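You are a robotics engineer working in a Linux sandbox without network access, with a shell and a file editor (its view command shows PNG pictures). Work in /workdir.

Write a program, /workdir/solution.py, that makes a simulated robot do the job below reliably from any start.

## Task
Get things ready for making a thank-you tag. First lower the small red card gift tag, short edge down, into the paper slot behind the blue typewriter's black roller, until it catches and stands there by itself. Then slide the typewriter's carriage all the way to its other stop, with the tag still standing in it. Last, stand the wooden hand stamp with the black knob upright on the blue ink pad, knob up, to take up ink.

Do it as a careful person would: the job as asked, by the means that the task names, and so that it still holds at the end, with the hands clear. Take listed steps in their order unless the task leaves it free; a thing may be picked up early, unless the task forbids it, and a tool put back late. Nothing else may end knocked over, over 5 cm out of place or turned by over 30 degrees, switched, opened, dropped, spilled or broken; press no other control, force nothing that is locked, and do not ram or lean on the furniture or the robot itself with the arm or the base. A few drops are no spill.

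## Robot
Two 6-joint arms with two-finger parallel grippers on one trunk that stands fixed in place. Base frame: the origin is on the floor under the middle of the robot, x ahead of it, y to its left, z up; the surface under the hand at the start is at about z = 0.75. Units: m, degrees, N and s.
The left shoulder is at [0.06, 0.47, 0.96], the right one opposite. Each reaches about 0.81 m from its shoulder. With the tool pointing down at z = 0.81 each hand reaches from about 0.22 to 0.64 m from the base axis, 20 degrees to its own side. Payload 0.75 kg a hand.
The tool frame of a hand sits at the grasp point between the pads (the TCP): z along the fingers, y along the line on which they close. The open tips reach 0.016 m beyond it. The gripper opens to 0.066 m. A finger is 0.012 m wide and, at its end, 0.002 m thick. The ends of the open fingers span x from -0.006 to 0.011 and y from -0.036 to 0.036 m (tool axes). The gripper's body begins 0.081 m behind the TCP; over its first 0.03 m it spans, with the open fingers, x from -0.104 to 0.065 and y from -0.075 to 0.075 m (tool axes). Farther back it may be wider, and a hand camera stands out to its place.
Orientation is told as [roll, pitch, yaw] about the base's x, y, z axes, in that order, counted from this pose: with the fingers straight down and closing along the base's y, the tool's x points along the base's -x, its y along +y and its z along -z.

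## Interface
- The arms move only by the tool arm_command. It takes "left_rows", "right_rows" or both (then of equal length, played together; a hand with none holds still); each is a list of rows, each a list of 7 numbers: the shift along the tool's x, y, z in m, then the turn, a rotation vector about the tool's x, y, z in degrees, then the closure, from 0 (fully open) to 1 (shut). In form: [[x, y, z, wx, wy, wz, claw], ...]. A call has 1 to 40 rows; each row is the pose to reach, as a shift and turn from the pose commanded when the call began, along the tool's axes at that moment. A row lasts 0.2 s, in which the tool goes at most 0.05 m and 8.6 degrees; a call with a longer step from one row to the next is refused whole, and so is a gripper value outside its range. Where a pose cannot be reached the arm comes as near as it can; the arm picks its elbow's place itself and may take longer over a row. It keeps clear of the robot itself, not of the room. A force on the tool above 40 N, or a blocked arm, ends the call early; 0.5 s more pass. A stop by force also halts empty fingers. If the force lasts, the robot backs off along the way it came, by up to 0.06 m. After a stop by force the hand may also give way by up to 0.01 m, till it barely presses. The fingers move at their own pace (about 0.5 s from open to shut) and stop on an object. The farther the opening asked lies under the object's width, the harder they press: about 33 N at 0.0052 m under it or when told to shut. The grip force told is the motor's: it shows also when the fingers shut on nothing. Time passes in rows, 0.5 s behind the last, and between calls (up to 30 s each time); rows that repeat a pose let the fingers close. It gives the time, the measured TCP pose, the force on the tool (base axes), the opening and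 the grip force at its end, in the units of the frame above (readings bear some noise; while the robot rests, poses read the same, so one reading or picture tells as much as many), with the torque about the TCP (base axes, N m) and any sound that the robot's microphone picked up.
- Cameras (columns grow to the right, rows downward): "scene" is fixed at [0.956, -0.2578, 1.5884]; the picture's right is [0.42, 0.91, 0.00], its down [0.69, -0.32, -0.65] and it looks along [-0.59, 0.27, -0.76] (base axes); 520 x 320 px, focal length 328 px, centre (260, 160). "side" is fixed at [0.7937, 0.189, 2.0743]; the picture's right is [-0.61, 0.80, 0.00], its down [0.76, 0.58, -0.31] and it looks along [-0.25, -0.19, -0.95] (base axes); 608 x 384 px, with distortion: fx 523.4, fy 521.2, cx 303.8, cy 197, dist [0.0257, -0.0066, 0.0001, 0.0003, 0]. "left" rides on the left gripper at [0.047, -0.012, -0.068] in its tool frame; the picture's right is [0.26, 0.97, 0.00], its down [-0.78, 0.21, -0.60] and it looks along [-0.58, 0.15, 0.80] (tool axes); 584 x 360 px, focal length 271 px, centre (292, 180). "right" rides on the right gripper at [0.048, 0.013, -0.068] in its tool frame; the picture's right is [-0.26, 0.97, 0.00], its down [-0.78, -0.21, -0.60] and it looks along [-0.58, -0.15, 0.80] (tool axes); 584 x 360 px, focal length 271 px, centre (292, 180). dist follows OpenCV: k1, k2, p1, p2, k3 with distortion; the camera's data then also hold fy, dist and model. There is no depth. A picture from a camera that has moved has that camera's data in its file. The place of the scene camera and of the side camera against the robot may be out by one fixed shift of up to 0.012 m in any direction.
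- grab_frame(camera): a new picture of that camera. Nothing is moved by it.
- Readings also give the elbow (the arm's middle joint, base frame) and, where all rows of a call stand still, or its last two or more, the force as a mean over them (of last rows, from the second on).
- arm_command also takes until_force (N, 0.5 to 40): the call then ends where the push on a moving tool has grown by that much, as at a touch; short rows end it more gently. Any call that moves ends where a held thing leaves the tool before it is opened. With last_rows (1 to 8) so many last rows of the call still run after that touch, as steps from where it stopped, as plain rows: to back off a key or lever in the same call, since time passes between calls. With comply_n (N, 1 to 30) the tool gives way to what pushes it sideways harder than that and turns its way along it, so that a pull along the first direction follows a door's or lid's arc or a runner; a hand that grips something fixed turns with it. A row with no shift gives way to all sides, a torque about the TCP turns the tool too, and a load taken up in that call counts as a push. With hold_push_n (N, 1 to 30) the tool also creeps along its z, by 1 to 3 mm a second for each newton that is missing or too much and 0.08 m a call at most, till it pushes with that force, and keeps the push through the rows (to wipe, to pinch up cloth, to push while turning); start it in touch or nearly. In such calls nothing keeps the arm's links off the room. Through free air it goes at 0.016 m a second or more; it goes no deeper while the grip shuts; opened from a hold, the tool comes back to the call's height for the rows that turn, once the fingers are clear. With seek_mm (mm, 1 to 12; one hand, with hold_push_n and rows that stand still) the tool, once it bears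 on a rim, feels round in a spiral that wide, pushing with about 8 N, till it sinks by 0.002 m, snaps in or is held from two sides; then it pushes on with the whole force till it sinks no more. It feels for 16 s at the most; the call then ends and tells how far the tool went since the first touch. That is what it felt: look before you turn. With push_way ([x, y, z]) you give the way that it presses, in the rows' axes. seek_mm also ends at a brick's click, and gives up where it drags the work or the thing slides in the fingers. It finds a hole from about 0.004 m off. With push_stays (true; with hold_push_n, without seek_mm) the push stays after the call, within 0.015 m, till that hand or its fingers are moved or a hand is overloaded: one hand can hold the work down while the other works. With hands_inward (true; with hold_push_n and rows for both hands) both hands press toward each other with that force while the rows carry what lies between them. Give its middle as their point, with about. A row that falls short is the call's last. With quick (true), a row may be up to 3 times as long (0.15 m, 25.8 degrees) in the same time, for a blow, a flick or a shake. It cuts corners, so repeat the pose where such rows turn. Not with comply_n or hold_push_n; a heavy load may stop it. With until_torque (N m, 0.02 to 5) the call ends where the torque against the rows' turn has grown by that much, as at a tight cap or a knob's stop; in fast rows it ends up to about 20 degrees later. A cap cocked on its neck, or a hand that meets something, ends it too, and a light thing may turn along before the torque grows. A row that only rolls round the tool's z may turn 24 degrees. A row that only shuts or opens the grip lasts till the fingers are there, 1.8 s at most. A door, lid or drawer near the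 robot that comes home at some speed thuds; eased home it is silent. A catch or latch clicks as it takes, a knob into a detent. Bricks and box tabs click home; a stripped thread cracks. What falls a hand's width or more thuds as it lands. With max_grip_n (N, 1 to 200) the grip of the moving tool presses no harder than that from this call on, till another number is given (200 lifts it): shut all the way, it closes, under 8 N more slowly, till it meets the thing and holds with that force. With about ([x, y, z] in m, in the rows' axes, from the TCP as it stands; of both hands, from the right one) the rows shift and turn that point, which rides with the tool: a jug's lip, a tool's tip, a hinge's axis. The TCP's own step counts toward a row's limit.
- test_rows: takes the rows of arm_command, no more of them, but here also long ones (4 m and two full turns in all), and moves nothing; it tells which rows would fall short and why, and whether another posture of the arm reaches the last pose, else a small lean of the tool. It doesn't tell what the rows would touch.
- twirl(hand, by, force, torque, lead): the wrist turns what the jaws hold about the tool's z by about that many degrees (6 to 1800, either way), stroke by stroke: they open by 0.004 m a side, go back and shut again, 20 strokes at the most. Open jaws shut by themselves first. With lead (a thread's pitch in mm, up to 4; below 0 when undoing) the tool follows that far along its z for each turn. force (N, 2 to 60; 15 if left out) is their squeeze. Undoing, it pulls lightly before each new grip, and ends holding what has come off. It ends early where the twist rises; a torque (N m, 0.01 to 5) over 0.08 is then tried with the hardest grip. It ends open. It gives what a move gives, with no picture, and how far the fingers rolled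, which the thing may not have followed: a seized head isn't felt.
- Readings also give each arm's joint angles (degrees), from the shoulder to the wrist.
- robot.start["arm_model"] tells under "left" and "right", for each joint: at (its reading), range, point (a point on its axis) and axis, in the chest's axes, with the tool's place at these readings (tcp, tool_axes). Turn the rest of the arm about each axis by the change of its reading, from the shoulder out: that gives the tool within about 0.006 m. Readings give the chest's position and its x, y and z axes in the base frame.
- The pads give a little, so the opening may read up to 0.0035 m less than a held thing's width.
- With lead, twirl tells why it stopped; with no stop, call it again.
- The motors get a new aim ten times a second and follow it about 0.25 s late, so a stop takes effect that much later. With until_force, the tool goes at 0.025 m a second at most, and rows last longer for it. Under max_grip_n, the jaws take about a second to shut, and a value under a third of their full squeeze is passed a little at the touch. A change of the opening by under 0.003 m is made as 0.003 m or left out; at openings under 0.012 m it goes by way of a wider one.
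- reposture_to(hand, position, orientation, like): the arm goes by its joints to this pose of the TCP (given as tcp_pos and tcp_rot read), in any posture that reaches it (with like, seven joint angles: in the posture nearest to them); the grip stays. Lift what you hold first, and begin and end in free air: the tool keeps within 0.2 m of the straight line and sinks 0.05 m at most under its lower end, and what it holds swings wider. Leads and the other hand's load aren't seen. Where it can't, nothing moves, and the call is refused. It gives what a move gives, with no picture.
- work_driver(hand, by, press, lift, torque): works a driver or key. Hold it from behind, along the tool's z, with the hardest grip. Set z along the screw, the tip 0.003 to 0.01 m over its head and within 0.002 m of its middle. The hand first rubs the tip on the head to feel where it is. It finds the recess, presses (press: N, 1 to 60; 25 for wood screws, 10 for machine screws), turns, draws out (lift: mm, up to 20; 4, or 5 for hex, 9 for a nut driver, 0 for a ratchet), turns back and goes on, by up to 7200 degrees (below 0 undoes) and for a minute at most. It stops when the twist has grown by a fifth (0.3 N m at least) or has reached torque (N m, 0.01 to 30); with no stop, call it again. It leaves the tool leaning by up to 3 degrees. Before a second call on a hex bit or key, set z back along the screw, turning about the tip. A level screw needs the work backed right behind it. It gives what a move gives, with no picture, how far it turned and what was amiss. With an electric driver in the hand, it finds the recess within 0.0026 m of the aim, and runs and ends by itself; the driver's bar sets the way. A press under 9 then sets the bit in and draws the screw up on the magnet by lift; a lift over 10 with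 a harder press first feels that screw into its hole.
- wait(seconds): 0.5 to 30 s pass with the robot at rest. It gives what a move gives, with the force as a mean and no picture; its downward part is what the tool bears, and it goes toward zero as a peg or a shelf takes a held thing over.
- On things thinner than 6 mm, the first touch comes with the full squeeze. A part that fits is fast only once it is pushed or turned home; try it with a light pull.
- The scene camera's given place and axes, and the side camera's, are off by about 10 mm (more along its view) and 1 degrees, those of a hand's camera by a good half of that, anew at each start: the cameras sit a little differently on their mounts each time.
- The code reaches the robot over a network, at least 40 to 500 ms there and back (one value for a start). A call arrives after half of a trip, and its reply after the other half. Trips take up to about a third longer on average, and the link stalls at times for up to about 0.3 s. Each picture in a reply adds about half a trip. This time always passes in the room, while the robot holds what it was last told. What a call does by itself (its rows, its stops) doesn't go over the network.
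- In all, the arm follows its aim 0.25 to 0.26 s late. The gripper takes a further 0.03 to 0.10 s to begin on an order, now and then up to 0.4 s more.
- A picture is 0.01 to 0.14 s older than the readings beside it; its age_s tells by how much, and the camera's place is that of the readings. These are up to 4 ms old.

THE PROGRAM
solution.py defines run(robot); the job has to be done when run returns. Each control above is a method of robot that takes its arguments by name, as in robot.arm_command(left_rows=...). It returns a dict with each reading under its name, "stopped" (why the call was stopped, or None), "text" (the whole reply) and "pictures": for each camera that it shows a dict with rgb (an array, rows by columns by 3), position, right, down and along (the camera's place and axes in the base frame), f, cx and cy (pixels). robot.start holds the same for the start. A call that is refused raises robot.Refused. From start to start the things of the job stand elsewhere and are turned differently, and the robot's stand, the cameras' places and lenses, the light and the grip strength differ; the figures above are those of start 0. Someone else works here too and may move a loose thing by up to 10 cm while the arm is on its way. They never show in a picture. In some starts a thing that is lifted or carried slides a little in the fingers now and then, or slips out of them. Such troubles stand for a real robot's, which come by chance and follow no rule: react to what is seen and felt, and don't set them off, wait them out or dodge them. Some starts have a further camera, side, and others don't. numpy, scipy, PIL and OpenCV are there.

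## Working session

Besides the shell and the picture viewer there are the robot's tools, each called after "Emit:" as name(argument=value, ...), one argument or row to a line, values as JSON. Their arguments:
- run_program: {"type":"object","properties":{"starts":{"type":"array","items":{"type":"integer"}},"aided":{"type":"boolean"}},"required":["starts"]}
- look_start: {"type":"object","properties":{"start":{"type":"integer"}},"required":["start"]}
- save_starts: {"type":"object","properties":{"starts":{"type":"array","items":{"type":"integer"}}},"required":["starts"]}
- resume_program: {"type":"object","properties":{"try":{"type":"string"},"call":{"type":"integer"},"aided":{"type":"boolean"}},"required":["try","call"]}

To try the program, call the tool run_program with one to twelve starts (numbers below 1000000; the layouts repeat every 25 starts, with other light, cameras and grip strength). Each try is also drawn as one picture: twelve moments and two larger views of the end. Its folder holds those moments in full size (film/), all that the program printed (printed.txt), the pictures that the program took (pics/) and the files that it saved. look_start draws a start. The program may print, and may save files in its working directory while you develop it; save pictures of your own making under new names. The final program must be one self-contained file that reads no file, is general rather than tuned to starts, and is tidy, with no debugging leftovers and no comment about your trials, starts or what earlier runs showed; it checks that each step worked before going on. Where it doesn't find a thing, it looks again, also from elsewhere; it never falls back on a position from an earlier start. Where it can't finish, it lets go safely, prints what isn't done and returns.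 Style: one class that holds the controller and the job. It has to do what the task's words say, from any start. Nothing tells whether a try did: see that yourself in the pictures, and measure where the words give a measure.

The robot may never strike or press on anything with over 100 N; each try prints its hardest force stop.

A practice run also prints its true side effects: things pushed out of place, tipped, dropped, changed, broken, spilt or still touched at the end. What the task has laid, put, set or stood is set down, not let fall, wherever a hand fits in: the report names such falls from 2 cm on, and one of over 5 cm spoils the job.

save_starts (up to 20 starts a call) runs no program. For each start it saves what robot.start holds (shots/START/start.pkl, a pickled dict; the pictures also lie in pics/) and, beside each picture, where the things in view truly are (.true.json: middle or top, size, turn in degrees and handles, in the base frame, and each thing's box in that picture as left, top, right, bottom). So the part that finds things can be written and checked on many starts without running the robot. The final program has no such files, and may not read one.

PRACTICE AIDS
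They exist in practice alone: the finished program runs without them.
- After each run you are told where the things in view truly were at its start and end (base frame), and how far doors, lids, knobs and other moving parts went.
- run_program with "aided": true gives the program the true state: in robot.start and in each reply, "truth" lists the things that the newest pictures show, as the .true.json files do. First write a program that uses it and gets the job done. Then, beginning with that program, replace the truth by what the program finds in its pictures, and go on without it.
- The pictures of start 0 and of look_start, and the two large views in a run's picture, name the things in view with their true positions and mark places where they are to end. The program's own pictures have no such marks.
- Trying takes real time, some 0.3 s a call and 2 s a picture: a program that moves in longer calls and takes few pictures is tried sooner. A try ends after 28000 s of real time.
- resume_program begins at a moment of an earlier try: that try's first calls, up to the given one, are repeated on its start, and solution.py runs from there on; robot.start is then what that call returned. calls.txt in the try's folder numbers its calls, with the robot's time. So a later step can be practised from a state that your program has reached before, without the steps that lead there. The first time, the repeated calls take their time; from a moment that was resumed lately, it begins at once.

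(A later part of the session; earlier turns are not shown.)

```bash
cd /workdir && cat src/p3_core.py
```

```text
class Trouble(Exception):
    """A step of the job cannot be finished."""


class TagJob:
    """Moves the arms, keeps track of where everything is, and does the job."""

    def __init__(self, robot):
        self.robot = robot
        start = robot.start
        chest = frame_from(start["chest position"], start["chest axes"])
        self.arms = {hand: make_arm(start["arm_model"][hand], chest) for hand in HANDS}
        self.fixed_cameras = [camera for camera in start["pictures"] if camera not in HANDS]
        models = {"typewriter": typewriter_model(), "carriage": carriage_model(), "tag": tag_model(),
                  "stamp": stamp_model(), "pad": pad_model()}
        names = [*HANDS, *(camera + " eye" for camera in start["pictures"]), *models]
        self.bodies = {name: SimpleNamespace(model=models.get(name), parent=None, anchor=None,
                                             slot=slice(6 * k, 6 * k + 6)) for k, name in enumerate(names)}
        self.error = np.zeros(6 * len(names))
        self.spread = np.zeros((len(self.error),) * 2)
        self.note(start)
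        for hand, arm in self.arms.items():
            arm.aim, arm.seen_at = arm.angles, arm.angles
            self.place(hand, arm.read, (5, 5, 5, 4, 4, 4))
        for camera, picture in start["pictures"].items():
            stated = make_view(picture).stated
            if camera in HANDS:
                self.place(camera + " eye", inverse(self.arms[camera].read) @ stated, (4, 4, 4, 0.6, 0.6, 0.6), camera)
            else:
                self.place(camera + " eye", stated, (12, 12, 12, 1, 1, 1))

    # ------------------------------------------------------------ moving

    def note(self, reply):
        """Takes in the readings of a reply."""
        self.reply = reply
        for hand, arm in self.arms.items():
            turn = Rotation.from_euler("xyz", reply[hand + "_tcp_rot"], degrees=True).as_matrix() @ TOOL_DOWN
            arm.read = self.bodies[hand].anchor = pose(reply[hand + "_tcp_pos"], turn)
            arm.angles = solve(arm, arm.read, np.array(reply[hand + "_joint angles"])[JOINTS])[0]
            arm.width, arm.force = reply[hand + "_width"], np.array(reply[hand + "_wrist_force"])

    def as_read(self, hand, goal):
        """What the readings say when the hand truly is at this pose."""
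        error = self.error[self.bodies[hand].slot]
        return pose(-error[:3]) @ goal @ pose(turn=-error[3:])

    def posture(self, hand, goal, near=None):
        """Joint angles for a pose with room to spare at every joint, close to the given ones; None if there are none."""
        arm = self.arms[hand]
        near = arm.angles if near is None else near
        goal, found = self.as_read(hand, goal), []
        angles, reached = solve(arm, goal, np.r_[np.clip(near[:3], (-40, 0, 60), (60, 40, 130)), near[3:]])
        if not reached:
            angles, reached = solve(arm, goal, np.array([15.0, 20, 100, 0, 60, 0]))
        if not reached:
            return None
        for flip in (0, 1):
            option = angles * [1, 1, 1, 1, 1 - 2 * flip, 1] + [0, 0, 0, 180 * flip, 0, 180 * flip]
            option[[3, 5]] = (option[[3, 5]] + 180) % 360 - 180
            if (np.abs(option - np.clip(option, *(arm.limits + JOINT_ROOM))) < 1e-6).all():
                found.append(option)
        return min(found, key=lambda option: np.abs(option - near).sum() + abs(option[3]), default=None)

    def swing(self, hand, goal, angles=None):
        """Goes to a pose in free air by the joints, in shorter hops where the arm refuses a long one."""
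        arm = self.arms[hand]
        angles = self.posture(hand, goal) if angles is None else angles
        if angles is None:
            raise Trouble(f"the {hand} hand cannot reach {goal[:3, 3].round(2)}")
        hops = [angles]
        while hops:
            tool = forward(arm, hops[-1])[0]
            turn = Rotation.from_matrix(tool[:3, :3] @ TOOL_DOWN).as_euler("xyz", degrees=True)
            try:
                self.note(self.robot.reposture_to(hand=hand, position=tool[:3, 3].tolist(), orientation=turn.tolist(),
                                                  like=np.insert(hops[-1], 2, 0).tolist()))
            except self.robot.Refused as refusal:
                if np.abs(hops[-1] - arm.angles).max() < 12:
                    raise Trouble(f"the {hand} arm refused to move: {refusal}")
                hops.append(0.55 * arm.angles + 0.45 * hops[-1])
                continue
            arm.aim = hops.pop()
            if self.reply["stopped"]:
                arm.aim = arm.angles - arm.play.mean(axis=0)
                raise Trouble(f"the {hand} hand was stopped: {self.reply['stopped']}")

    def send(self, hand, aims, **options):
        """Commands these joint angles one after the other, as rows; tells whether they all ran."""
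        arm = self.arms[hand]
        steps = []
        for last, aim in zip([arm.aim, *aims], aims):
            far, turn = gap(forward(arm, last)[0], forward(arm, aim)[0])
            steps.extend(np.linspace(last, aim, int(max(far / 0.04, turn / 7)) + 2)[1:])
        for first in range(0, len(steps), 40):
            origin = inverse(forward(arm, arm.aim)[0])
            frames = [origin @ forward(arm, aim)[0] for aim in steps[first:first + 40]]
            rows = [np.r_[frame[:3, 3], np.degrees(turn_of(frame)), arm.claw].tolist() for frame in frames]
            self.note(self.robot.arm_command(**{hand + "_rows": rows}, **options))
            if self.reply["stopped"] or "out of reach" in self.reply["text"]:
                arm.aim = arm.angles - arm.play.mean(axis=0)
                return False
            arm.aim = steps[first + len(rows) - 1]
        return True

    def glide(self, hand, goal, pace=0.03, free=True, **options):
        """Goes straight to a pose, leading each joint by the play that its friction causes; like send."""
        arm = self.arms[hand]
        goal = self.as_read(hand, goal)
        far, turn = gap(arm.read, goal)
        angles = turned_at = arm.angles
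        lag, way, aims = arm.angles - arm.aim, np.zeros(6), []
        for share in np.linspace(0, 1, int(max(far, turn / 220) / pace) + 2)[1:]:
            angles, reached = solve(arm, between(arm.read, goal, share), angles)
            if not reached:
                raise Trouble(f"the {hand} hand cannot reach {goal[:3, 3].round(2)}")
            moves = np.abs(angles - turned_at) > 0.08
            way = np.where(moves, np.sign(angles - turned_at), way)
            turned_at = np.where(moves, angles, turned_at)
            lag = np.where(moves, np.where(way > 0, *arm.play), lag)
            aims.append(angles - lag)
        done = self.send(hand, aims, **options)
        if done and free:
            learned = arm.play + 0.6 * np.array([way > 0, way < 0]) * (arm.angles - arm.aim - arm.play)
            arm.play = JOINT_PLAY + np.clip(learned - JOINT_PLAY, -PLAY_RANGE, PLAY_RANGE)
        return done

    def move(self, hand, goal, within=0.01, pace=0.03):
        """Goes straight to a pose in free air and corrects until it is within that distance."""
        for _ in range(5):
            if not self.glide(hand, goal, pace):
                raise Trouble(f"the {hand} hand was stopped: {self.reply['stopped']}")
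            far, turn = gap(self.where(hand), goal)
            if far + 0.001 * turn < within:
                return

    def shove(self, hand, goal, force):
        """Goes on to a pose under load, keeping the present push and adding a force (N, base axes) to it."""
        arm = self.arms[hand]
        goal = self.as_read(hand, goal)
        tool, points, axes = forward(arm, arm.angles)
        step = solve(arm, goal, arm.angles)[0] - arm.angles + JOINT_GIVE * (np.cross(axes, tool[:3, 3] - points) @ force)
        rows = int(gap(arm.read, goal)[0] / 0.006) + 2
        return self.send(hand, list(np.linspace(arm.aim, arm.aim + step, rows + 1)[1:]))

    def grip(self, hand, width, **options):
        arm = self.arms[hand]
        arm.claw = float(np.clip(1 - width / FULL_OPENING, 0, 1))
        self.send(hand, [arm.aim] * 4, **options)

    # ------------------------------------------------------------ knowing where things are
    # Each body has a pose in its parent's frame, and one Kalman filter holds the errors of all these poses.

    def where(self, name, error=None):
        """The pose of a body in the base frame."""
        error = self.error if error is None else error
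        body = self.bodies[name]
        own = pose(error[body.slot][:3]) @ body.anchor @ pose(turn=error[body.slot][3:])
        return self.where(body.parent, error) @ own if body.parent else own

    def place(self, name, anchor, doubt, parent=None):
        """Sets a body's pose anew; doubt is in mm along the parent's axes and degrees about its own."""
        body = self.bodies[name]
        body.anchor, body.parent = anchor, parent
        self.error[body.slot] = self.spread[body.slot] = self.spread[:, body.slot] = 0
        self.loosen(name, doubt)

    def loosen(self, name, doubt):
        slot = self.bodies[name].slot
        self.spread[slot, slot] += np.diag(np.r_[np.divide(doubt[:3], 1000), np.radians(doubt[3:])] ** 2)

    def known(self, name):
        return self.bodies[name].anchor is not None

    def beliefs(self):
        return self.error.copy(), self.spread.copy(), {name: copy(body) for name, body in self.bodies.items()}

    def believe(self, beliefs):
        self.error, self.spread = beliefs[0].copy(), beliefs[1].copy()
        self.bodies = {name: copy(body) for name, body in beliefs[2].items()}

    def picture(self, camera):
        """A new view; the hands' errors have drifted with their postures since the last one."""
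        for hand, arm in self.arms.items():
            drift = np.sqrt(min(np.linalg.norm(arm.angles - arm.seen_at) / 100, 1) + 0.003)
            self.loosen(hand, drift * np.array([3, 3, 3, 1.2, 1.2, 1.2]))
            self.bodies[hand].model, arm.seen_at = gripper_model(max(arm.width, 0)), arm.angles
        view = make_view(self.robot.grab_frame(camera=camera)["pictures"][camera])
        view.eye = camera + " eye"
        return view

    def seen_from(self, view, name, error=None):
        return inverse(self.where(view.eye, error)) @ self.where(name, error)

    def outline_of(self, view, name, points=400):
        """The outline that a body should show, with about so many points at most."""
        scene = [(body.model, self.seen_from(view, other)) for other, body in self.bodies.items()
                 if body.model is not None and self.known(other)]
        return outline(view, self.bodies[name].model, self.seen_from(view, name), scene, points)

    def slopes(self, view, name, points):
        """Pixels of a body's points, and how they change with each error."""
        pixels = project(view, apply(self.seen_from(view, name), points))
        slopes = np.zeros(pixels.shape + self.error.shape)
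        for link in (name, view.eye):
            while link:
                for k in np.arange(len(self.error))[self.bodies[link].slot]:
                    nudged = self.error + 1e-5 * (np.arange(len(self.error)) == k)
                    slopes[..., k] = (project(view, apply(self.seen_from(view, name, nudged), points)) - pixels) / 1e-5
                link = self.bodies[link].parent
        return pixels, slopes

    def correct(self, view, name, points, targets, normals, softness, prior):
        """Moves the errors so that points come to their targets along the normals; gives the spread that is left."""
        for _ in range(2):
            pixels, slopes = self.slopes(view, name, points)
            slopes = np.einsum("nak,na->nk", slopes, normals)
            miss = ((targets - pixels) * normals).sum(axis=1)
            weights = min(1, 60 / len(miss)) / (1 + (miss / softness) ** 2) / EDGE_NOISE ** 2
            spread = np.linalg.solve(np.eye(len(prior)) + self.spread @ (slopes.T * weights) @ slopes, self.spread)
            self.error = prior + spread @ (slopes.T * weights) @ (miss + slopes @ (self.error - prior))
        return (spread + spread.T) / 2

    def align(self, view, name):
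        """Shifts and turns a body's outline onto the picture, as far as it is in doubt."""
        line = self.outline_of(view, name, 150)
        if len(line.points) < 8:
            return
        slopes = self.slopes(view, name, line.points)[1].mean(axis=0)
        radius = np.clip(3 * np.sqrt(np.linalg.eigvalsh(slopes @ self.spread @ slopes.T)[-1]), 4, 60)
        centre, options = line.pixels.mean(axis=0), []
        for roll in np.radians([0, -3, 3, -6, 6] if radius > 12 else [0]):
            pixels = (line.pixels - centre) @ cv2.Rodrigues(np.array([0, 0, roll]))[0][:2, :2] + centre
            shift, score = best_shift(view, line, pixels, radius)
            options.append((score, pixels + shift))
        targets = max(options, key=lambda option: option[0])[1]
        self.correct(view, name, line.points, targets, line.out, 100, self.error)

    def fit(self, view, name, needed=0.5):
        """Fits a body to a view. Gives the share of its outline that shows, or 0 and no change if that is too little."""
        prior, share = self.error, 0
        self.align(view, name)
        for reach in (9, 6, 4, 3, 3):
            line = self.outline_of(view, name)
            if len(line.points) < 12:
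                share = 0
                break
            offsets, clear = find_edges(view, line, reach)
            good = clear > 0.3
            share = np.mean(good & (np.abs(offsets) < 1.5))
            if good.sum() < 8:
                share = 0
                break
            targets = line.pixels + offsets[:, None] * line.out
            spread = self.correct(view, name, line.points[good], targets[good], line.out[good], reach / 4, prior)
        if share < needed:
            self.error = prior
            return 0
        self.spread = spread
        return share

    def find(self, view, name, height=0.0, needed=0.55):
        """Searches a view for a thing that stands level at this height. Gives its share like fit."""
        clues, middle, period = CLUES[name]
        before, eye, guesses = self.beliefs(), self.where(view.eye), []
        model = self.bodies[name].model
        scene = [(self.bodies[hand].model, self.seen_from(view, hand)) for hand in HANDS]
        for x, y in patches(view, eye, [(colour, height + z, radius) for colour, z, radius in clues]):
            for yaw in np.radians(np.arange(0, period, 15)):
                frame = upright(x, y, height, yaw) @ pose([-middle, 0, 0])
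                seen = inverse(eye) @ frame
                line = outline(view, model, seen, scene + [(model, seen)], 120)
                if len(line.points) >= 12:
                    radius = np.clip(0.7 * clues[0][2] * view.f / seen[2, 3], 4, 50)
                    shift, score = best_shift(view, line, line.pixels, radius)
                    ends = rays_at(view, line.pixels.mean(axis=0) + [[0, 0], shift]) @ eye[:3, :3].T
                    slide = np.diff(ends * (TABLE_TOP + height + clues[0][1] - eye[2, 3]) / ends[:, 2:], axis=0)[0]
                    guesses.append((score, pose(slide) @ frame))
        best, after = 0, before
        for _, frame in sorted(guesses, key=lambda guess: -guess[0])[:4]:
            self.believe(before)
            self.place(name, frame, (10, 10, 2, 0.3, 0.3, 8))
            share = self.fit(view, name, needed)
            if share > best:
                best, after = share, self.beliefs()
        self.believe(after)
        return best
```

```bash
cd /workdir && cat src/p4_job.py
```

```text
    def spot(self, view, name, height=0.0):
        """Finds a loose thing in a view, near where it was or anywhere else."""
        if self.known(name):
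            before = self.beliefs()
            self.loosen(name, (8, 8, 0, 0, 0, 5))
            if self.fit(view, name, 0.7):
                return True
            self.believe(before)
        return self.find(view, name, height) > 0

    def see_typewriter(self, view):
        """Fits the typewriter and its carriage to a view."""
        if not (self.known("typewriter") and self.fit(view, "typewriter")) and not self.find(view, "typewriter", 0, 0.68):
            return False
        if not self.known("carriage"):
            self.place("carriage", pose(), (0, 2, 0, 0, 0, 0), "typewriter")
        self.fit(view, "carriage")
        return True

    def viewpoint(self, hand, target, distance, along, closing):
        """The tool pose from which the hand's camera sees a point well, clear of the fingers."""
        tool = aiming((0, 0, 0), along, closing)
        eye = self.bodies[hand + " eye"].anchor[:3, 3]
        return pose(target - apply(tool, eye + distance * unit([-0.38, -5 * eye[1], 1]))) @ tool

    def survey(self):
        for hand, side in zip(HANDS, (1, -1)):
            self.swing(hand, aiming((0.38, side * 0.48, 0.99), heading(180, 15), (0, 1, 0)))
            view = self.picture(hand)
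            self.bodies[hand].model = gripper_model(self.arms[hand].width, DARK)
            self.fit(view, hand)
        view = self.picture("scene")
        self.see_typewriter(view)
        self.spot(view, "tag", POT_HEIGHT)
        self.spot(view, "pad")
        self.swing("right", self.where("typewriter") @ aiming((-0.14, -0.07, 0.25), heading(180, 10), (0, 1, 0)))
        self.see_typewriter(self.picture("right"))

    def tag_in_slot(self, height):
        return self.where("carriage") @ pose((-0.0003, -0.005 - 0.4 * (height - SLOT_FLOOR), height + TAG_HALF), (0, np.pi / 2, 0))

    def fetch_tag(self):
        corner = (-0.041, -0.02, 0)
        self.swing("right", self.viewpoint("right", self.where("tag")[:3, 3], 0.22, heading(180, 10), (0, 1, 0)))
        self.spot(self.picture("right"), "tag", POT_HEIGHT)
        for lean in (30, 35, 40, 45, 50):
            held = inverse(aiming(corner, heading(lean, 90), (0, 0, 1)))
            angles = self.posture("right", self.tag_in_slot(SLOT_LIP + 0.03) @ inverse(held))
            if angles is not None and angles[2] > 48:
                break
        print('lean',lean,angles)
        grasp = aiming(corner, heading(lean, 80), (0, 0, 1))
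        def goal(back, up):
            return pose((0, 0, up)) @ self.where("tag") @ grasp @ pose((0, 0, -back))
        self.swing("right", goal(0.08, 0.13))
        self.grip("right", 0.032)
        for back, up in ((0.08, 0.03), (0.04, 0.004)):
            self.move("right", goal(back, up), 0.003)
            self.spot(self.picture("right"), "tag", POT_HEIGHT)
        self.move("right", goal(0, 0.004), 0.002, 0.015)
        self.spot(self.picture("right"), "tag", POT_HEIGHT)
        self.grip("right", 0)
        self.place("tag", held, (3, 0.5, 3, 1.5, 1.5, 3), "right")
        self.move("right", pose((0, 0, 0.05)) @ self.where("right"), pace=0.015)
        self.fit(self.picture("right"), "tag")
        self.move("right", pose((0, 0, 0.17)) @ self.where("right"))

    def carry(self, height):
        return self.tag_in_slot(height) @ inverse(self.where("tag")) @ self.where("right")

    def watch(self, hands=HANDS):
        self.loosen("tag", (1, 0.1, 1, 0.2, 0.2, 1.5))
        for hand in hands:
            view = self.picture(hand)
            self.see_typewriter(view)
            self.fit(view, "tag")

    def insert_tag(self):
        self.swing("left", self.where("carriage") @ aiming((-0.06, 0.2, 0.22), heading(-80, 28), (1, 0.17, 0)))
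        self.see_typewriter(self.picture("left"))
        self.swing("right", pose((0, -0.03, 0)) @ self.carry(SLOT_LIP + 0.08))
        self.glide("right", self.carry(SLOT_LIP + 0.05))
        for height in (SLOT_LIP + 0.025, SLOT_LIP + 0.006, SLOT_LIP - 0.018, SLOT_FLOOR - 0.001):
            self.glide("right", self.carry(height), 0.008)
            self.watch()
        self.place("tag", inverse(self.where("carriage")) @ self.where("tag"), (3, 2, 1, 2, 5, 2), "carriage")
        self.grip("right", 0.03)
        self.move("right", self.where("right") @ pose((0, 0, -0.06)), pace=0.015)
        self.watch()

    def travel(self):
        return (inverse(self.where("typewriter")) @ self.where("carriage"))[1, 3]

    def slide_carriage(self):
        def at(travel, up=0.0):
            tip = np.add(ROLLER_END, (0, travel, up))
            return self.where("typewriter") @ aiming(tip, heading(90, 45), (1, 0, 0)) @ pose((0, 0, -0.016))

        def reached():
            return apply(inverse(self.where("typewriter")) @ self.where("right"), (0, 0, 0.016))[1] - ROLLER_END[1]

        self.move("right", at(self.travel() - 0.04, 0.1))
        self.grip("right", 0)
        self.move("right", at(self.travel() - 0.025, 0.02))
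        self.see_typewriter(self.picture("right"))
        self.move("right", at(self.travel() - 0.004), 0.004, 0.01)
        along, push, step, at_end = self.where("typewriter")[:3, 1], 0, 0.006, 0
        for _ in range(40):
            before = reached()
            extra = 0 if step else 1.5 + 0.1 * push
            push += extra
            self.shove("right", at(before + step), extra * along)
            gone = reached() - before
            if gone > max(0.5 * step, 0.001):
                step = np.clip(min(2.5 * gone, TRAVEL + 0.002 - reached()), 0.003, 0.02)
                at_end = 0
            else:
                at_end += not step and reached() > TRAVEL - 0.008
                step = 0
            print(f'{reached()*1000:.1f}/{push:.1f}',end=' ')
            if at_end >= 2 or push > 30:
                break
        print()
        self.place("carriage", pose((0, reached(), 0)), (0, 4, 0, 0, 0, 0), "typewriter")
        self.glide("right", at(reached() - 0.03, 0.01), free=False)
        self.move("right", at(reached() - 0.02, 0.1))
        self.loosen("typewriter", (3, 3, 0, 0, 0, 0.7))
        self.watch()
        self.move("right", pose((0, -0.12, 0.06)) @ self.where("right"))

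    def lane(self, tool):
        """The way out from a grasp: a little up, back along the fingers, then straight up."""
        back = pose((0, 0, 0.012)) @ tool @ pose((0, 0, -0.08))
        return [tool, back, pose((0, 0, SAFE_HEIGHT - back[2, 3])) @ back]

    def lane_cost(self, tool, held, near=None):
        """How awkward a grasp's lane is for the left arm, and the joint angles at its top."""
        arm, (low, back, top) = self.arms["left"], self.lane(tool)
        angles = self.posture("left", low, near)
        if angles is None:
            return np.inf, None
        cost, room = 0, 1
        for step in [low, between(low, back, 0.3), between(low, back, 0.65), back, between(back, top, 0.4), top]:
            angles, reached = solve(arm, self.as_read("left", step), angles)
            if not reached or abs(angles[4]) < 15 or (np.abs(angles - np.clip(angles, *(arm.limits + JOINT_ROOM))) > 3).any():
                return np.inf, None
            cost = max(cost, max(0, 35 - abs(angles[4])) + max(0, 55 - angles[2]) + 0.1 * abs(angles[3]))
            for name in ("typewriter", "carriage", "tag"):
                other = self.bodies[name].model, self.where(name)
                room = min(room, clearance(gripper_model(0.055), step, *other),
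                           clearance(self.bodies["stamp"].model, step @ held, *other) + 0.015)
            if room < 0.006:
                return np.inf, None
        return cost + 2500 * max(0, 0.03 - room), angles

    def plan_setting(self, held, near):
        """The best way to stand the stamp, held like this, on the pad: its cost, its turn on the pad, joint angles."""
        options = []
        for yaw in (0, 180, 15, -15, 165, 195, 30, -30, 150, 210, 60, -60, 120, 240, 90, 270):
            askew = 0.5 * abs((yaw + 90) % 180 - 90)
            if options and min(options)[0] < askew:
                break
            cost, angles = self.lane_cost(self.stamp_on_pad(yaw) @ inverse(held), held, near)
            if angles is not None:
                options.append((cost + askew + 0.04 * np.abs(angles - near).sum(), yaw, angles))
        return min(options, default=(np.inf, None, None))

    def stamp_on_pad(self, yaw):
        return self.where("pad") @ pose((0, 0, PAD_HEIGHT), (0, 0, np.radians(yaw)))

    def plan_grasp(self):
        """The best grasp on the stamp's knob, in the stamp's frame, and the joint angles at the top of its lane."""
        options = []
        for tilt in (0, 20, 35, 50):
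            if options and min(options)[0] < tilt:
                break
            picks = []
            for azimuth in range(0, 360, 30):
                for side in (1, -1) if tilt else (1,):
                    grasp = aiming((0, 0, KNOB_HEIGHT), heading(azimuth, tilt), heading(azimuth + 90 * side, 90))
                    cost, angles = self.lane_cost(self.where("stamp") @ grasp, inverse(grasp))
                    if angles is not None:
                        picks.append((cost + tilt + 0.04 * np.abs(angles - self.arms["left"].angles).sum(), grasp, angles))
            for cost, grasp, angles in sorted(picks, key=lambda pick: pick[0])[:6]:
                if not options or cost < min(options)[0]:
                    options.append((cost + self.plan_setting(inverse(grasp), angles)[0], len(options), grasp, angles))
        if not options or min(options)[0] == np.inf:
            raise Trouble("there is no clear way to take the stamp to the pad")
        print('plan',min(options)[0],np.degrees(np.arccos(-min(options)[2][2,2])),min(options)[3])
        return min(options)[2:]

    def overlook(self, x, y):
        """A view for the left hand's camera from a safe height onto a place on the table."""
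        azimuth = np.degrees(np.arctan2(y - 0.47, x - 0.06))
        reach = np.hypot(y - 0.47, x - 0.06)
        tilt = np.clip(100 * (reach - 0.45), -15, 25)
        tool = self.viewpoint("left", np.array([x, y, TABLE_TOP]), 0.33, heading(azimuth, tilt), heading(azimuth + 90, 90))
        return pose((0, 0, SAFE_HEIGHT - tool[2, 3])) @ tool

    def seek(self, name):
        places = [self.where(name)[:2, 3]] if self.known(name) else []
        for x, y in places + [(0.35, 0.25), (0.55, 0.25), (0.35, 0.45), (0.6, 0.45)]:
            self.swing("left", self.overlook(x, y))
            view = self.picture("left")
            self.fit(view, "typewriter")
            if self.spot(view, name):
                return
        raise Trouble(f"the {name} is nowhere to be seen")

    def ink_stamp(self):
        self.move("left", pose((0, 0.05, 0.04)) @ self.where("left"))
        self.seek("pad")
        self.seek("stamp")
        grasp, angles = self.plan_grasp()
        self.swing("left", None, angles)
        self.grip("left", 0.055)
        self.move("left", self.lane(self.where("stamp") @ grasp)[1])
        self.spot(self.picture("left"), "stamp")
        self.move("left", self.where("stamp") @ grasp @ pose((0, 0, -0.035)), 0.004)
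        self.spot(self.picture("left"), "stamp")
        self.move("left", self.where("stamp") @ grasp, 0.003, 0.015)
        self.grip("left", 0)
        self.place("stamp", inverse(grasp), (3, 1, 3, 2, 5, 5), "left")
        low, back, top = self.lane(self.where("left"))
        self.move("left", pose((0, 0, 0.012)) @ low, pace=0.01)
        self.move("left", back, pace=0.02)
        self.move("left", top)
        self.fit(self.picture("left"), "stamp")
        held = inverse(self.where("left")) @ self.where("stamp")
        cost, yaw, angles = self.plan_setting(held, self.arms["left"].angles)
        print('set',cost,yaw,angles)
        self.swing("left", None, angles)
        def goal():
            return self.stamp_on_pad(yaw) @ inverse(self.where("stamp")) @ self.where("left")
        for step in (None, 1, 0):
            if step is not None:
                self.move("left", self.lane(goal())[1] if step else pose((0, 0, 0.015)) @ goal(), 0.004)
            view = self.picture("left")
            self.loosen("stamp", (1, 0.2, 1, 1, 2, 2))
            self.fit(view, "stamp")
            self.spot(view, "pad")
        self.glide("left", pose((0, 0, -0.003)) @ goal(), 0.004, free=False)
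        self.place("stamp", self.stamp_on_pad(yaw), (3, 3, 1, 1, 1, 3))
        self.grip("left", 0.055)
        low, back, top = self.lane(self.where("left"))
        self.move("left", back, pace=0.015)
        view = self.picture("left")
        self.fit(view, "pad")
        self.fit(view, "stamp")
        self.move("left", top)

    def run(self):
        self.survey()
        self.fetch_tag()
        self.insert_tag()
        self.slide_carriage()
        self.ink_stamp()


def run(robot):
    TagJob(robot).run()
```

```bash
cd /workdir && cat runs/013_start1/log.txt | cut -c1-260 | sed -n 1,200p; ls runs/013_start1
```

```text
l swing   380   480   990 | e   0.5  -1.9   0.6 0.3 | q    -1     4   100    -0    91    -1 | lag  0.36 -0.01 -0.12 -0.03  0.03  0.64 | F     3    -1     8 t 2 
PIC 1 left
   fit  left       0.99 eye  -1.4   4.5   7.6   0.0   0.4  -0.6 | hand   0.0  -0.0   0.0  -0.0  -0.0   0.0
r swing   380  -480   990 | e   1.1   1.5 -10.0 2.0 | q    -1     6   100    -0    91    -1 | lag  0.26  1.98 -0.21  0.02  0.23  0.26 | F    17    -0     2 t 4 
PIC 2 right
   fit  right      0.96 eye  -3.4   3.2   1.2  -0.7   0.7  -0.3 | hand   0.0   0.0  -0.0   0.0  -0.0  -0.0
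PIC 3 scene
   find typewriter 0.91 472.0  -8.9 749.7 rot   0.1  -0.1   0.6 | hand  10.9  -0.3  11.4   0.2  -0.3   0.6
   fit  carriage   0.84 travel 1.1 | hand   5.9  -0.6  13.3  -0.1  -0.1   0.3
   find tag        1.00 527.8 -289.7 819.1 rot  -0.0   0.0   1.5 | hand   5.7  -1.9  11.5  -0.1  -0.1   0.3
   find pad        1.00 553.6 211.6 750.3 rot   0.0  -0.1 113.8 | hand   4.6   1.3  12.0  -0.2  -0.3   0.2
r swing   335   -82   999 | e   0.6  -3.2  -6.0 1.1 | q    51    29    62     7    97    51 | lag -0.17  0.38  0.58 -0.30  0.12 -0.06 | F   -14   -18    -7 t 10 
PIC 4 right
   fit  typewriter 0.99 480.5  -6.0 749.1 rot  -0.0  -0.0   1.0 | hand  -9.7  -4.6  -0.2  -0.9   0.7   2.2
   fit  carriage   0.98 travel -0.1 | hand -10.0  -4.6  -0.4  -1.0   0.5   2.1
r swing   527  -287   961 | e  -2.2   0.8  -6.8 0.8 | q    21    42    46     2   102    19 | lag  0.18  0.21  0.99 -0.04 -0.44  0.25 | F   -26   -10    -7 t 13 
PIC 5 right
   fit  tag        1.00 523.7 -285.4 819.0 rot  -0.0   0.0   0.9 | hand  -9.4  -4.3  -0.8  -1.1   0.0   2.3
r swing   419  -352   963 | e   0.4   0.9 -10.5 1.7 | q     2     1   150   -42   -54   108 | lag  0.23  1.51 -0.17  0.02  0.50 -0.01 | F    12     2    -7 t 17 
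r grip 0.032 0.032 0.2 F    10     2   -10 
r glide   419  -352   863 | e   3.7  -0.8   2.2 0.5 | q     2    26   149   -34   -75    90 | lag -0.09 -0.13  0.46 -0.26  0.61  0.35 | F    -6    -0    10 t 20 
r glide   419  -352   863 | e   1.1  -0.0   0.0 0.2 | q     2    27   149   -35   -75    90 | lag -0.21  0.11 -0.46 -0.24  0.41  0.15 | F     7     1     6 t 21 
PIC 6 right
   fit  tag        0.95 520.9 -280.6 819.0 rot   0.0  -0.1   0.2 | hand  -9.1  -4.5   3.5  -0.7  -0.1   3.3
r glide   448  -323   830 | e   0.3  -0.6   0.7 0.2 | q     9    37   141   -27   -78    88 | lag -0.41 -0.03  0.65 -0.57  0.42  0.43 | F    -6    -3    10 t 22 
PIC 7 right
   fit  tag        0.99 520.9 -281.5 819.0 rot   0.0  -0.1   0.3 | hand  -9.1  -4.5   3.0  -0.6  -0.1   3.2
r glide   480  -302   823 | e   0.1  -0.3  -2.0 0.4 | q    12    40   133   -24   -72    90 | lag -0.34  0.20  0.57 -0.41 -0.06 -0.09 | F    -7    -3     9 t 24 
r glide   480  -302   823 | e  -0.4   0.5  -1.2 0.4 | q    13    40   133   -23   -73    90 | lag -0.08  2.33 -0.35  0.09  0.25  0.05 | F     8     1   -14 t 24 
PIC 8 right
   fit  tag        0.99 521.0 -282.2 819.0 rot  -0.0  -0.1   0.6 | hand  -9.1  -4.5   3.7  -0.7  -0.1   3.2
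r grip 0 0.0003 29.2 F     8     1    -8 
r glide   480  -301   878 | e  -1.0   0.0   0.3 0.2 | q    13    28   136   -24   -65    93 | lag  0.02  1.97 -0.14  0.15  0.09 -0.10 | F     8     3   -14 t 28 
PIC 9 right
   fit  tag        0.99  err  -1.0   0.3   0.4   0.4  -0.5   0.7 | foot  85.4 -277.3 115.6 tilt  56.8  -0.4  -0.2 | hand  -9.1  -4.5   3.7  -0.7  -0.1   3.2
r glide   479  -301  1049 | e  -1.0   0.6   1.1 0.2 | q    13    -4   132   -42   -34   119 | lag  0.18  1.85  0.76  0.50 -0.04 -0.47 | F     0    -1   -10 t 30 
l swing   418   194   969 | e   0.7   2.8  -1.6 0.6 | q    28     9   101    26    55   -64 | lag -0.34  0.17 -0.03 -0.19  0.37  0.16 | F     3    -1     7 t 32 
PIC 10 left
   fit  typewriter 0.90 484.2  -4.2 749.6 rot  -0.0  -0.0   0.6 | hand  -6.1  -2.2  -5.7  -0.1   1.8   4.0
   fit  carriage   0.91 travel -0.1 | hand  -5.9  -2.3  -6.0  -0.0   1.8   4.0
r swing   485  -106  1045 | e   0.8  -2.9  -8.7 1.1 | q    30    32    56    30    78   114 | lag -0.16  0.43  0.62 -0.44  0.01 -0.12 | F   -21   -12    -8 t 38 
r glide   484   -64  1015 | e  -1.1   0.3  -4.5 0.8 | q    34    37    51    30    75   117 | lag -0.16  0.59  0.49 -0.04  0.74  0.00 | F   -21   -15    -6 t 38 
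r glide   484   -54   990 | e   0.1   0.6  -0.3 0.2 | q    35    39    53    30    71   115 | lag -0.14  0.39 -0.17 -0.58  0.34  0.33 | F     3     3     7 t 40 
PIC 11 left
   fit  typewriter 0.87 484.1  -4.2 749.6 rot  -0.0  -0.0   0.6 | hand  -5.9  -2.1  -6.0  -0.0   1.8   4.0
   fit  carriage   0.92 travel -0.2 | hand  -5.9  -2.0  -6.1  -0.0   1.8   3.9
   fit  tag        1.00  err  -1.0   0.3   0.5   0.3  -0.5   0.8 | foot   4.8 -28.5 147.6 tilt  -0.0   0.4  -1.1 | hand  -5.6  -1.9  -6.1  -0.0   1.8   4.0
PIC 12 right
   fit  typewriter 0.89 484.1  -4.4 749.6 rot  -0.1  -0.0   0.5 | hand  -2.7   1.3   3.9   0.1   1.7   2.9
   fit  carriage   0.64 travel -0.1 | hand  -2.4   0.8   3.9   0.1   1.7   2.9
   fit  tag        0.97  err  -0.5   0.5  -0.1   0.2  -0.6   0.4 | foot   3.6 -24.0 148.9 tilt  -0.3   1.6  -1.0 | hand  -2.5   0.5   3.7   0.1   1.8   3.0
r glide   484   -47   970 | e   0.1  -0.1  -0.2 0.3 | q    36    38    56    28    68   116 | lag -0.13  1.96 -0.25 -0.12  0.45 -0.21 | F    16    12     3 t 43 
PIC 13 left
   fit  typewriter 0.87 484.0  -4.4 749.6 rot  -0.1  -0.0   0.5 | hand  -5.4  -1.8  -6.1   0.0   1.8   4.0
   fit  carriage   0.91 travel -0.1 | hand  -5.5  -1.7  -6.1   0.0   1.8   4.0
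   fit  tag        0.99  err  -0.6   0.4   0.7   0.1  -0.5   0.4 | foot   0.1 -23.2 127.5 tilt   0.0  -0.2  -0.3 | hand  -5.5  -1.7  -6.1   0.0   1.8   4.0
PIC 14 right
   fit  typewriter 0.92 484.0  -4.4 749.6 rot  -0.1  -0.0   0.5 | hand  -2.5   0.9   2.9   0.0   1.7   3.1
   fit  carriage   0.96 travel -0.0 | hand  -1.6   0.1   2.7   0.1   1.8   3.3
   fit  tag        0.97  err  -0.6   0.4   0.3   0.1  -0.6   0.1 | foot   0.8 -24.4 127.2 tilt   0.0  -0.4   0.1 | hand  -1.7  -0.1   2.6   0.1   1.8   3.3
r glide   484   -38   946 | e   0.1   0.0  -1.0 0.2 | q    37    40    57    29    65   115 | lag -0.17  0.46 -0.13 -0.40  0.33  0.39 | F     5     4     6 t 46 
PIC 15 left
   fit  typewriter 0.87 483.8  -4.4 749.6 rot  -0.1  -0.0   0.5 | hand  -5.2  -1.7  -6.0   0.1   1.8   4.0
   fit  carriage   0.90 travel 0.0 | hand  -5.3  -1.6  -6.0   0.1   1.7   4.0
   fit  tag        1.00  err  -0.6   0.4   0.2   0.1  -0.6   0.4 | foot  -0.6 -13.6 104.1 tilt  -0.2   0.3   0.2 | hand  -5.2  -1.6  -6.0   0.1   1.7   4.0
PIC 16 right
   fit  typewriter 0.92 483.9  -4.5 749.6 rot  -0.1  -0.0   0.4 | hand  -2.1   0.1   2.8  -0.0   1.8   3.3
   fit  carriage   1.00 travel 0.1 | hand  -1.7   0.1   2.7   0.1   1.8   3.3
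   fit  tag        0.96  err  -0.6   0.4   0.1   0.2  -0.6   0.2 | foot  -0.5 -13.7 104.2 tilt  -0.2   0.1   0.2 | hand  -1.8   0.1   2.7   0.1   1.8   3.3
r glide   484   -28   923 | e  -0.3  -0.1   1.0 0.3 | q    38    42    58    30    62   114 | lag -0.20  0.28 -0.02 -0.25  0.36  0.53 | F     1    -1     5 t 50 
PIC 17 left
   fit  typewriter 0.87 483.9  -4.5 749.6 rot  -0.1  -0.0   0.5 | hand  -5.2  -1.6  -6.0   0.1   1.8   4.0
   fit  carriage   0.89 travel 0.1 | hand  -5.2  -1.6  -6.0   0.1   1.7   4.0
   fit  tag        0.90  err   0.0   0.4  -1.2   0.2  -0.5   1.2 | foot  -0.8  -3.7  85.0 tilt  -0.3   1.3   0.3 | hand  -5.2  -1.6  -6.1   0.1   1.7   4.0
PIC 18 right
   fit  typewriter 0.90 483.9  -4.6 749.6 rot  -0.1  -0.0   0.5 | hand  -2.0   0.3   3.3  -0.1   1.8   3.3
   fit  carriage   1.00 travel 0.1 | hand  -1.8   0.4   3.2  -0.0   1.8   3.2
   fit  tag        0.97  err  -0.3   0.5  -1.1   0.3  -0.4   0.8 | foot  -0.7  -3.9  84.9 tilt  -0.2   0.9   0.3 | hand  -1.8   0.3   3.3  -0.1   1.9   3.2
r grip 0.03 0.0304 0.0 F    -7    -6     2 
r glide   483   -61   971 | e   1.1  -0.9  -8.7 0.8 | q    35    37    60    29    67   113 | lag  0.07  2.90 -0.26 -0.08  0.11  0.36 | F    20    17     0 t 55 
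PIC 19 left
   fit  typewriter 0.87 483.9  -4.6 749.6 rot  -0.1  -0.0   0.5 | hand  -5.2  -1.6  -6.2   0.1   1.7   4.0
   fit  carriage   0.90 travel 0.1 | hand  -5.3  -1.7  -6.2   0.1   1.7   4.1
   fit  tag        0.96  err  -1.1   0.8  -2.4  -0.2  -0.8   1.9 | foot  -1.1  -1.5  82.5 tilt   0.6   2.8   0.1 | hand  -5.3  -1.7  -6.2   0.1   1.7   4.1
PIC 20 right
   fit  typewriter 0.91 483.8  -4.5 749.6 rot  -0.1  -0.0   0.6 | hand  -2.2  -0.3   3.8   0.0   1.7   3.2
   fit  carriage   0.96 travel 0.1 | hand  -1.7  -0.5   3.3   0.1   1.7   3.4
   fit  tag        0.95  err  -1.3   1.1  -2.0  -0.0  -1.5  -0.6 | foot  -0.7  -3.4  82.9 tilt   1.3   0.3   0.3 | hand  -1.7  -0.6   3.2   0.1   1.7   3.4
r glide   463  -218   961 | e   0.5   0.3   1.9 0.5 | q    16    18    96    48    62    80 | lag  0.26  2.26 -0.29 -0.66 -0.16  0.58 | F    16     6    -3 t 59 
r grip 0 0.0 21.1 F    10     4    -3 
r glide   463  -203   881 | e  -0.1  -0.3   0.8 0.3 | q    18    26   101    55    53    69 | lag -0.20  0.06  0.09 -0.29  0.05  0.24 | F     4    -1     5 t 62 
PIC 21 right
   fit  typewriter 0.72 483.7  -4.7 749.6 rot  -0.1  -0.0   0.2 | hand   0.0  -4.4   2.0  -1.2   1.0   3.7
   fit  carriage   0.69 travel 0.0 | hand   0.4  -3.8   1.5  -1.0   1.0   3.7
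r glide   462  -182   861 | e  -1.4  -1.0  -1.3 0.3 | q    21    29   100    57    51    68 | lag -0.13 -0.06  1.18 -0.36 -0.36  0.12 | F   -12    -7     4 t 65 
r shove   462  -177   861 | e   4.9  -5.7  -2.1 0.6 | q    21    30    98    56    51    69 | lag -0.83  0.33  0.64 -1.23 -0.28  0.31 | F   -16   -12     3 t 66 
r shove   462  -183   861 | e   3.5   0.0  -2.3 0.3 | q    20    30    99    57    51    68 | lag -1.78  1.04 -0.03 -1.34 -0.38 -0.11 | F     6    -9     2 t 67 
r shove   462  -183   861 | e  -2.0  -0.0  -6.2 0.7 | q    21    30    99    57    51    68 | lag -2.61  1.78  0.14 -1.32 -0.46 -0.32 | F    12   -14    -3 t 68 
r shove   462  -183   861 | e  -5.9   3.2  -7.2 1.3 | q    21    30    99    57    51    69 | lag -2.91  2.49  0.42 -1.70 -0.58  0.24 | F    10   -16    -7 t 69 
r shove   462  -172   861 | e  -5.5  -0.1  -2.9 1.1 | q    22    30    99    57    51    70 | lag -2.75  2.56  0.88 -2.01 -0.01  0.21 | F    -2   -21    -7 t 70 
r shove   462  -152   861 | e   0.3   6.1  11.5 1.4 | q    25    30    96    58    49    72 | lag -2.20  1.49  0.64 -1.45 -0.07  0.19 | F    -3   -17    -1 t 72 
r shove   462  -126   861 | e -11.7  18.5  15.1 2.9 | q    29    32    93    59    49    74 | lag -0.13  0.11  0.82  0.51  0.15 -0.89 | F   -13    -7     5 t 74 
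   TEXT ['stops so far: 1, the hardest at 40 N', 'stopped in row 5 (right hand): the force on the tool passed its limit at 40 N (the readings are from after the stop); the commanded pose is now the measured one']
r shove   462   -87   861 | e -10.2 -13.4  14.2 2.2 | q    30    33    91    57    49    78 | lag  0.02  1.20  0.45 -0.21 -0.11  0.01 | F     7     6     1 t 75 stopped in row 5 (right hand): the force on the tool passed its limit at 40 N (the readings are fro
   TEXT ['stops so far: 1, the hardest at 40 N']
r shove   462  -101   861 | e  -6.4   0.6  13.7 1.4 | q    30    33    90    56    48    78 | lag -0.85 -0.82  1.65 -0.02  0.76 -0.62 | F   -21   -22    15 t 76 
   TEXT ['stops so far: 2, the hardest at 40 N', 'stopped in row 3 (right hand): the force on the tool passed its limit at 40 N (the readings are from after the stop); the commanded pose is now the measured one']
r shove   462  -100   861 | e  -6.7   1.7  13.8 1.6 | q    30    33    90    56    48    78 | lag  0.02  1.20  0.45 -0.21 -0.11  0.01 | F     7     3     4 t 77 stopped in row 3 (right hand): the force on the tool passed its limit at 40 N (the readings are fro
   TEXT ['stops so far: 3, the hardest at 40 N', 'stopped in row 4 (right hand): the force on the tool passed its limit at 40 N (the readings are from after the stop); the commanded pose is now the measured one']
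r shove   462   -93   861 | e  -7.0  -3.8  14.0 1.4 | q    31    33    89    56    49    80 | lag  0.02  1.20  0.45 -0.21 -0.11  0.01 | F     2    -1     4 t 79 stopped in row 4 (right hand): the force on the tool passed its limit at 40 N (the readings are fro
   TEXT ['stops so far: 3, the hardest at 40 N']
r shove   462   -97   861 | e  -6.1   1.2  13.7 1.4 | q    31    33    89    56    49    80 | lag -1.01 -0.57  1.04 -0.81  1.23  0.06 | F   -25   -27    14 t 80 
   TEXT ['stops so far: 4, the hardest at 40 N', 'stopped in row 4 (right hand): the force on the tool passed its limit at 40 N (the readings are from after the stop); the commanded pose is now the measured one']
r shove   462   -92   861 | e  -6.8   2.6  13.8 1.8 | q    31    34    89    56    48    79 | lag  0.02  1.20  0.45 -0.21 -0.11  0.01 | F     8     4     4 t 82 stopped in row 4 (right hand): the force on the tool passed its limit at 40 N (the readings are fro
   TEXT ['stops so far: 5, the hardest at 40 N', 'stopped in row 4 (right hand): the force on the tool passed its limit at 40 N (the readings are from after the stop); the commanded pose is now the measured one']
r shove   462   -86   861 | e  -6.5  -3.5  13.9 1.4 | q    31    34    88    55    48    81 | lag  0.02  1.20  0.45 -0.21 -0.11  0.01 | F     4     0     4 t 83 stopped in row 4 (right hand): the force on the tool passed its limit at 40 N (the readings are fro
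   TEXT ['stops so far: 5, the hardest at 40 N']
r shove   462   -89   861 | e  -6.0   1.0  13.7 1.3 | q    32    34    88    55    48    81 | lag -1.07 -0.72  1.33 -0.79  0.81 -0.01 | F   -22   -26    15 t 85 
   TEXT ['stops so far: 6, the hardest at 40 N', 'stopped in row 3 (right hand): the force on the tool passed its limit at 40 N (the readings are from after the stop); the commanded pose is now the measured one']
r shove   462   -85   861 | e  -6.7   3.3  13.8 2.0 | q    32    34    87    56    48    80 | lag  0.02  1.20  0.45 -0.21 -0.11  0.01 | F     9     5     3 t 86 stopped in row 3 (right hand): the force on the tool passed its limit at 40 N (the readings are fro
   TEXT ['stops so far: 7, the hardest at 40 N', 'stopped in row 4 (right hand): the force on the tool passed its limit at 40 N (the readings are from after the stop); the commanded pose is now the measured one']
r shove   462   -79   861 | e  -6.5  -3.0  13.8 1.1 | q    32    34    87    55    48    82 | lag  0.02  1.20  0.45 -0.21 -0.11  0.01 | F     3    -1     3 t 88 stopped in row 4 (right hand): the force on the tool passed its limit at 40 N (the readings are fro
   TEXT ['stops so far: 7, the hardest at 40 N']
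r shove   462   -82   861 | e  -6.0   1.3  13.7 1.3 | q    32    35    87    55    48    82 | lag -1.17 -0.69  1.32 -0.80  0.76 -0.07 | F   -24   -27    13 t 89 
   TEXT ['stops so far: 8, the hardest at 40 N', 'stopped in row 4 (right hand): the force on the tool passed its limit at 40 N (the readings are from after the stop); the commanded pose is now the measured one']
r shove   462   -77   861 | e  -6.4   4.7  13.7 1.7 | q    33    35    86    55    48    82 | lag  0.02  1.20  0.45 -0.21 -0.11  0.01 | F     5     2     3 t 91 stopped in row 4 (right hand): the force on the tool passed its limit at 40 N (the readings are fro
   TEXT ['stops so far: 8, the hardest at 40 N']
r shove   462   -69   861 | e  -5.8  -2.6  13.4 1.3 | q    33    35    85    54    48    83 | lag -0.03 -0.94  1.61 -0.65  1.03 -0.28 | F   -27   -25    16 t 92 
   TEXT ['stops so far: 9, the hardest at 40 N', 'stopped in row 2 (right hand): the force on the tool passed its limit at 40 N (the readings are from after the stop); the commanded pose is now the measured one']
r shove   462   -72   861 | e  -6.3   1.1  13.3 1.4 | q    33    36    85    54    48    84 | lag  0.02  1.20  0.45 -0.21 -0.11  0.01 | F     2     0     2 t 93 stopped in row 2 (right hand): the force on the tool passed its limit at 40 N (the readings are fro
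   TEXT ['stops so far: 9, the hardest at 40 N']
r shove   462   -68   861 | e  -1.5  -3.1  14.7 1.1 | q    33    36    85    54    47    84 | lag -0.28 -0.78  1.09 -0.72  0.89 -0.06 | F   -22   -20    14 t 94 
   TEXT ['stops so far: 9, the hardest at 40 N']
r shove   462   -71   861 | e  -0.6   8.0  14.7 1.7 | q    34    36    84    55    46    84 | lag -1.45 -1.91  0.87 -0.39  0.60  0.14 | F   -20   -27    21 t 96 
   TEXT ['stops so far: 10, the hardest at 40 N', 'stopped in row 3 (right hand): the force on the tool passed its limit at 40 N (the readings are from after the stop); the commanded pose is now the measured one']
r shove   462   -60   861 | e  -0.2   0.9  14.1 2.0 | q    34    37    83    56    46    84 | lag  0.02  1.20  0.45 -0.21 -0.11  0.01 | F    10     7     0 t 97 stopped in row 3 (right hand): the force on the tool passed its limit at 40 N (the readings are fro
   TEXT ['stops so far: 10, the hardest at 40 N']
r shove   462   -55   861 | e   1.0  -3.5  14.0 1.1 | q    34    37    83    54    46    86 | lag -0.35 -0.82  1.53  0.02 -0.15 -0.04 | F   -16   -14     8 t 98 
   TEXT ['stops so far: 10, the hardest at 40 N']
r shove   462   -59   861 | e   1.9   3.2  13.7 1.5 | q    34    37    82    54    46    85 | lag -2.28 -1.96  1.42 -0.07 -0.14 -0.06 | F   -16   -28    18 t 100 
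   TEXT ['stops so far: 11, the hardest at 40 N', 'stopped in row 4 (right hand): the force on the tool passed its limit at 40 N (the readings are from after the stop); the commanded pose is now the measured one']
r shove   462   -52   861 | e   2.5   1.2  13.7 1.6 | q    35    38    81    54    46    86 | lag  0.02  1.20  0.45 -0.21 -0.11  0.01 | F     6     4     0 t 101 stopped in row 4 (right hand): the force on the tool passed its limit at 40 N (the readings are fr
   TEXT ['stops so far: 11, the hardest at 40 N']
r shove   462   -48   861 | e   3.4  -2.6  13.8 1.1 | q    35    38    81    53    46    87 | lag -0.44 -0.32  0.65 -0.27  0.24  0.09 | F   -20   -18     9 t 102 
   TEXT ['stops so far: 11, the hardest at 40 N']
r shove   462   -51   861 | e   3.7   0.5  13.9 1.7 | q    35    38    81    53    46    86 | lag -2.88 -1.58  0.69 -0.64  0.24 -0.27 | F    -5   -27    21 t 104 
   TEXT ['stops so far: 11, the hardest at 40 N']
r glide   462   -80   871 | e   0.5   2.3   4.9 1.0 | q    32    35    86    55    47    83 | lag  0.34  1.86  0.20  0.51 -0.59  0.04 | F    15    12    -3 t 106 
   TEXT ['stops so far: 11, the hardest at 40 N']
r glide   462   -97   961 | e   0.7   1.0  -2.5 0.5 | q    31    27    83    47    56    94 | lag  0.34  2.59  1.01 -0.06 -0.62  0.10 | F    -1     0    -7 t 107 
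PIC 22 left
   fit  typewriter 0.88 483.2  -4.5 749.6 rot  -0.1   0.0   0.2 | hand  -4.5  -1.5  -6.2   0.3   1.7   4.3
   fit  carriage   0.61 travel 94.8 | hand  -4.4  -1.5  -6.3   0.4   1.8   4.2
   fit  tag        1.00  err  -1.7   0.6  -1.2  -0.4  -1.3  -1.6 | foot  -1.3  -4.7  83.7 tilt   1.1  -0.7  -0.1 | hand  -4.5  -1.5  -6.4   0.3   1.8   4.2
PIC 23 right
   fit  typewriter 0.91 483.0  -5.0 749.6 rot  -0.2   0.0   0.0 | hand  -1.6  -2.5   4.2  -0.6   1.4   3.8
   fit  carriage   0.93 travel 91.3 | hand  -1.3  -0.3   6.1  -0.6   1.1   3.2
   fit  tag        0.00  err  -1.3   0.9  -1.6  -0.2  -1.3  -1.5 | foot  -0.9  -4.3  83.3 tilt   1.1  -0.6   0.1 | hand  -1.3  -0.3   6.1  -0.6   1.1   3.2
   TEXT ['stops so far: 11, the hardest at 40 N']
r glide   461  -213  1023 | e  -0.7  -0.1   1.2 0.2 | q    17    14    90    45    69    88 | lag  0.38  2.23  0.02 -0.32 -0.46  0.42 | F    17     7     0 t 110 
   TEXT ['stops so far: 11, the hardest at 40 N']
l glide   413   243   997 | e   1.5  -0.2   4.2 0.2 | q    21     3   100    26    64   -68 | lag  0.08  2.10  0.23  0.14  0.31  0.29 | F    -1    -1    -9 t 112 
   TEXT ['stops so far: 11, the hardest at 40 N']
l swing   461   260  1000 | e  -2.1   1.8  -6.4 1.0 | q    27    11    89    -0    68     5 | lag -0.17  0.32  0.65  0.21  0.06 -0.19 | F   -15     9    -6 t 113 
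PIC 24 left
   fit  typewriter 0.99 483.7  -4.7 749.6 rot  -0.2  -0.0   0.2 | hand  -3.3   0.3  -7.9  -1.7   1.0   3.9
   fit  pad        0.96 567.1 219.1 748.3 rot   0.0  -0.1 112.5 | hand  -4.2   0.4  -3.9  -2.0   0.8   4.0
   TEXT ['stops so far: 11, the hardest at 40 N']
l swing   320   264  1000 | e   3.8  -0.4 -10.5 1.4 | q    37     3    99     2    86     4 | lag -0.16  1.81 -0.09 -0.29 -0.49  0.43 | F    13   -10     1 t 115 
PIC 25 left
   fit  typewriter 0.94 484.0  -4.9 750.6 rot  -0.2  -0.1   0.0 | hand  -3.1   2.0  -1.6  -1.4   0.8   3.8
   find stamp      0.99 419.0 215.0 750.2 rot   0.2   0.0 175.6 | hand  -2.5   1.3  -0.6  -1.7   1.0   3.8
Traceback (most recent call last):
  File "/workdir/dev/dbg.py", line 57, in run
    try: j.run()
         ~~~~~^^
  File "/workdir/src/sol.py", line 951, in run
    self.ink_stamp()
    ~~~~~~~~~~~~~~^^
  File "/workdir/src/sol.py", line 908, in ink_stamp
    grasp, angles = self.plan_grasp()
                    ~~~~~~~~~~~~~~~^^
  File "/workdir/src/sol.py", line 882, in plan_grasp
    raise Trouble("there is no clear way to take the stamp to the pad")
sol.Trouble: there is no clear way to take the stamp to the pad
calls.txt
film
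film.png
log.txt
pics
printed.txt
solution.py
v01.jpg
v02.jpg
v03.jpg
v04.jpg
v05.jpg
v06.jpg
v07.jpg
v08.jpg
v09.jpg
v10.jpg
v11.jpg
v12.jpg
v13.jpg
v14.jpg
v15.jpg
v16.jpg
v17.jpg
v18.jpg
v19.jpg
v20.jpg
v21.jpg
v22.jpg
v23.jpg
v24.jpg
v25.jpg
views.pkl
```

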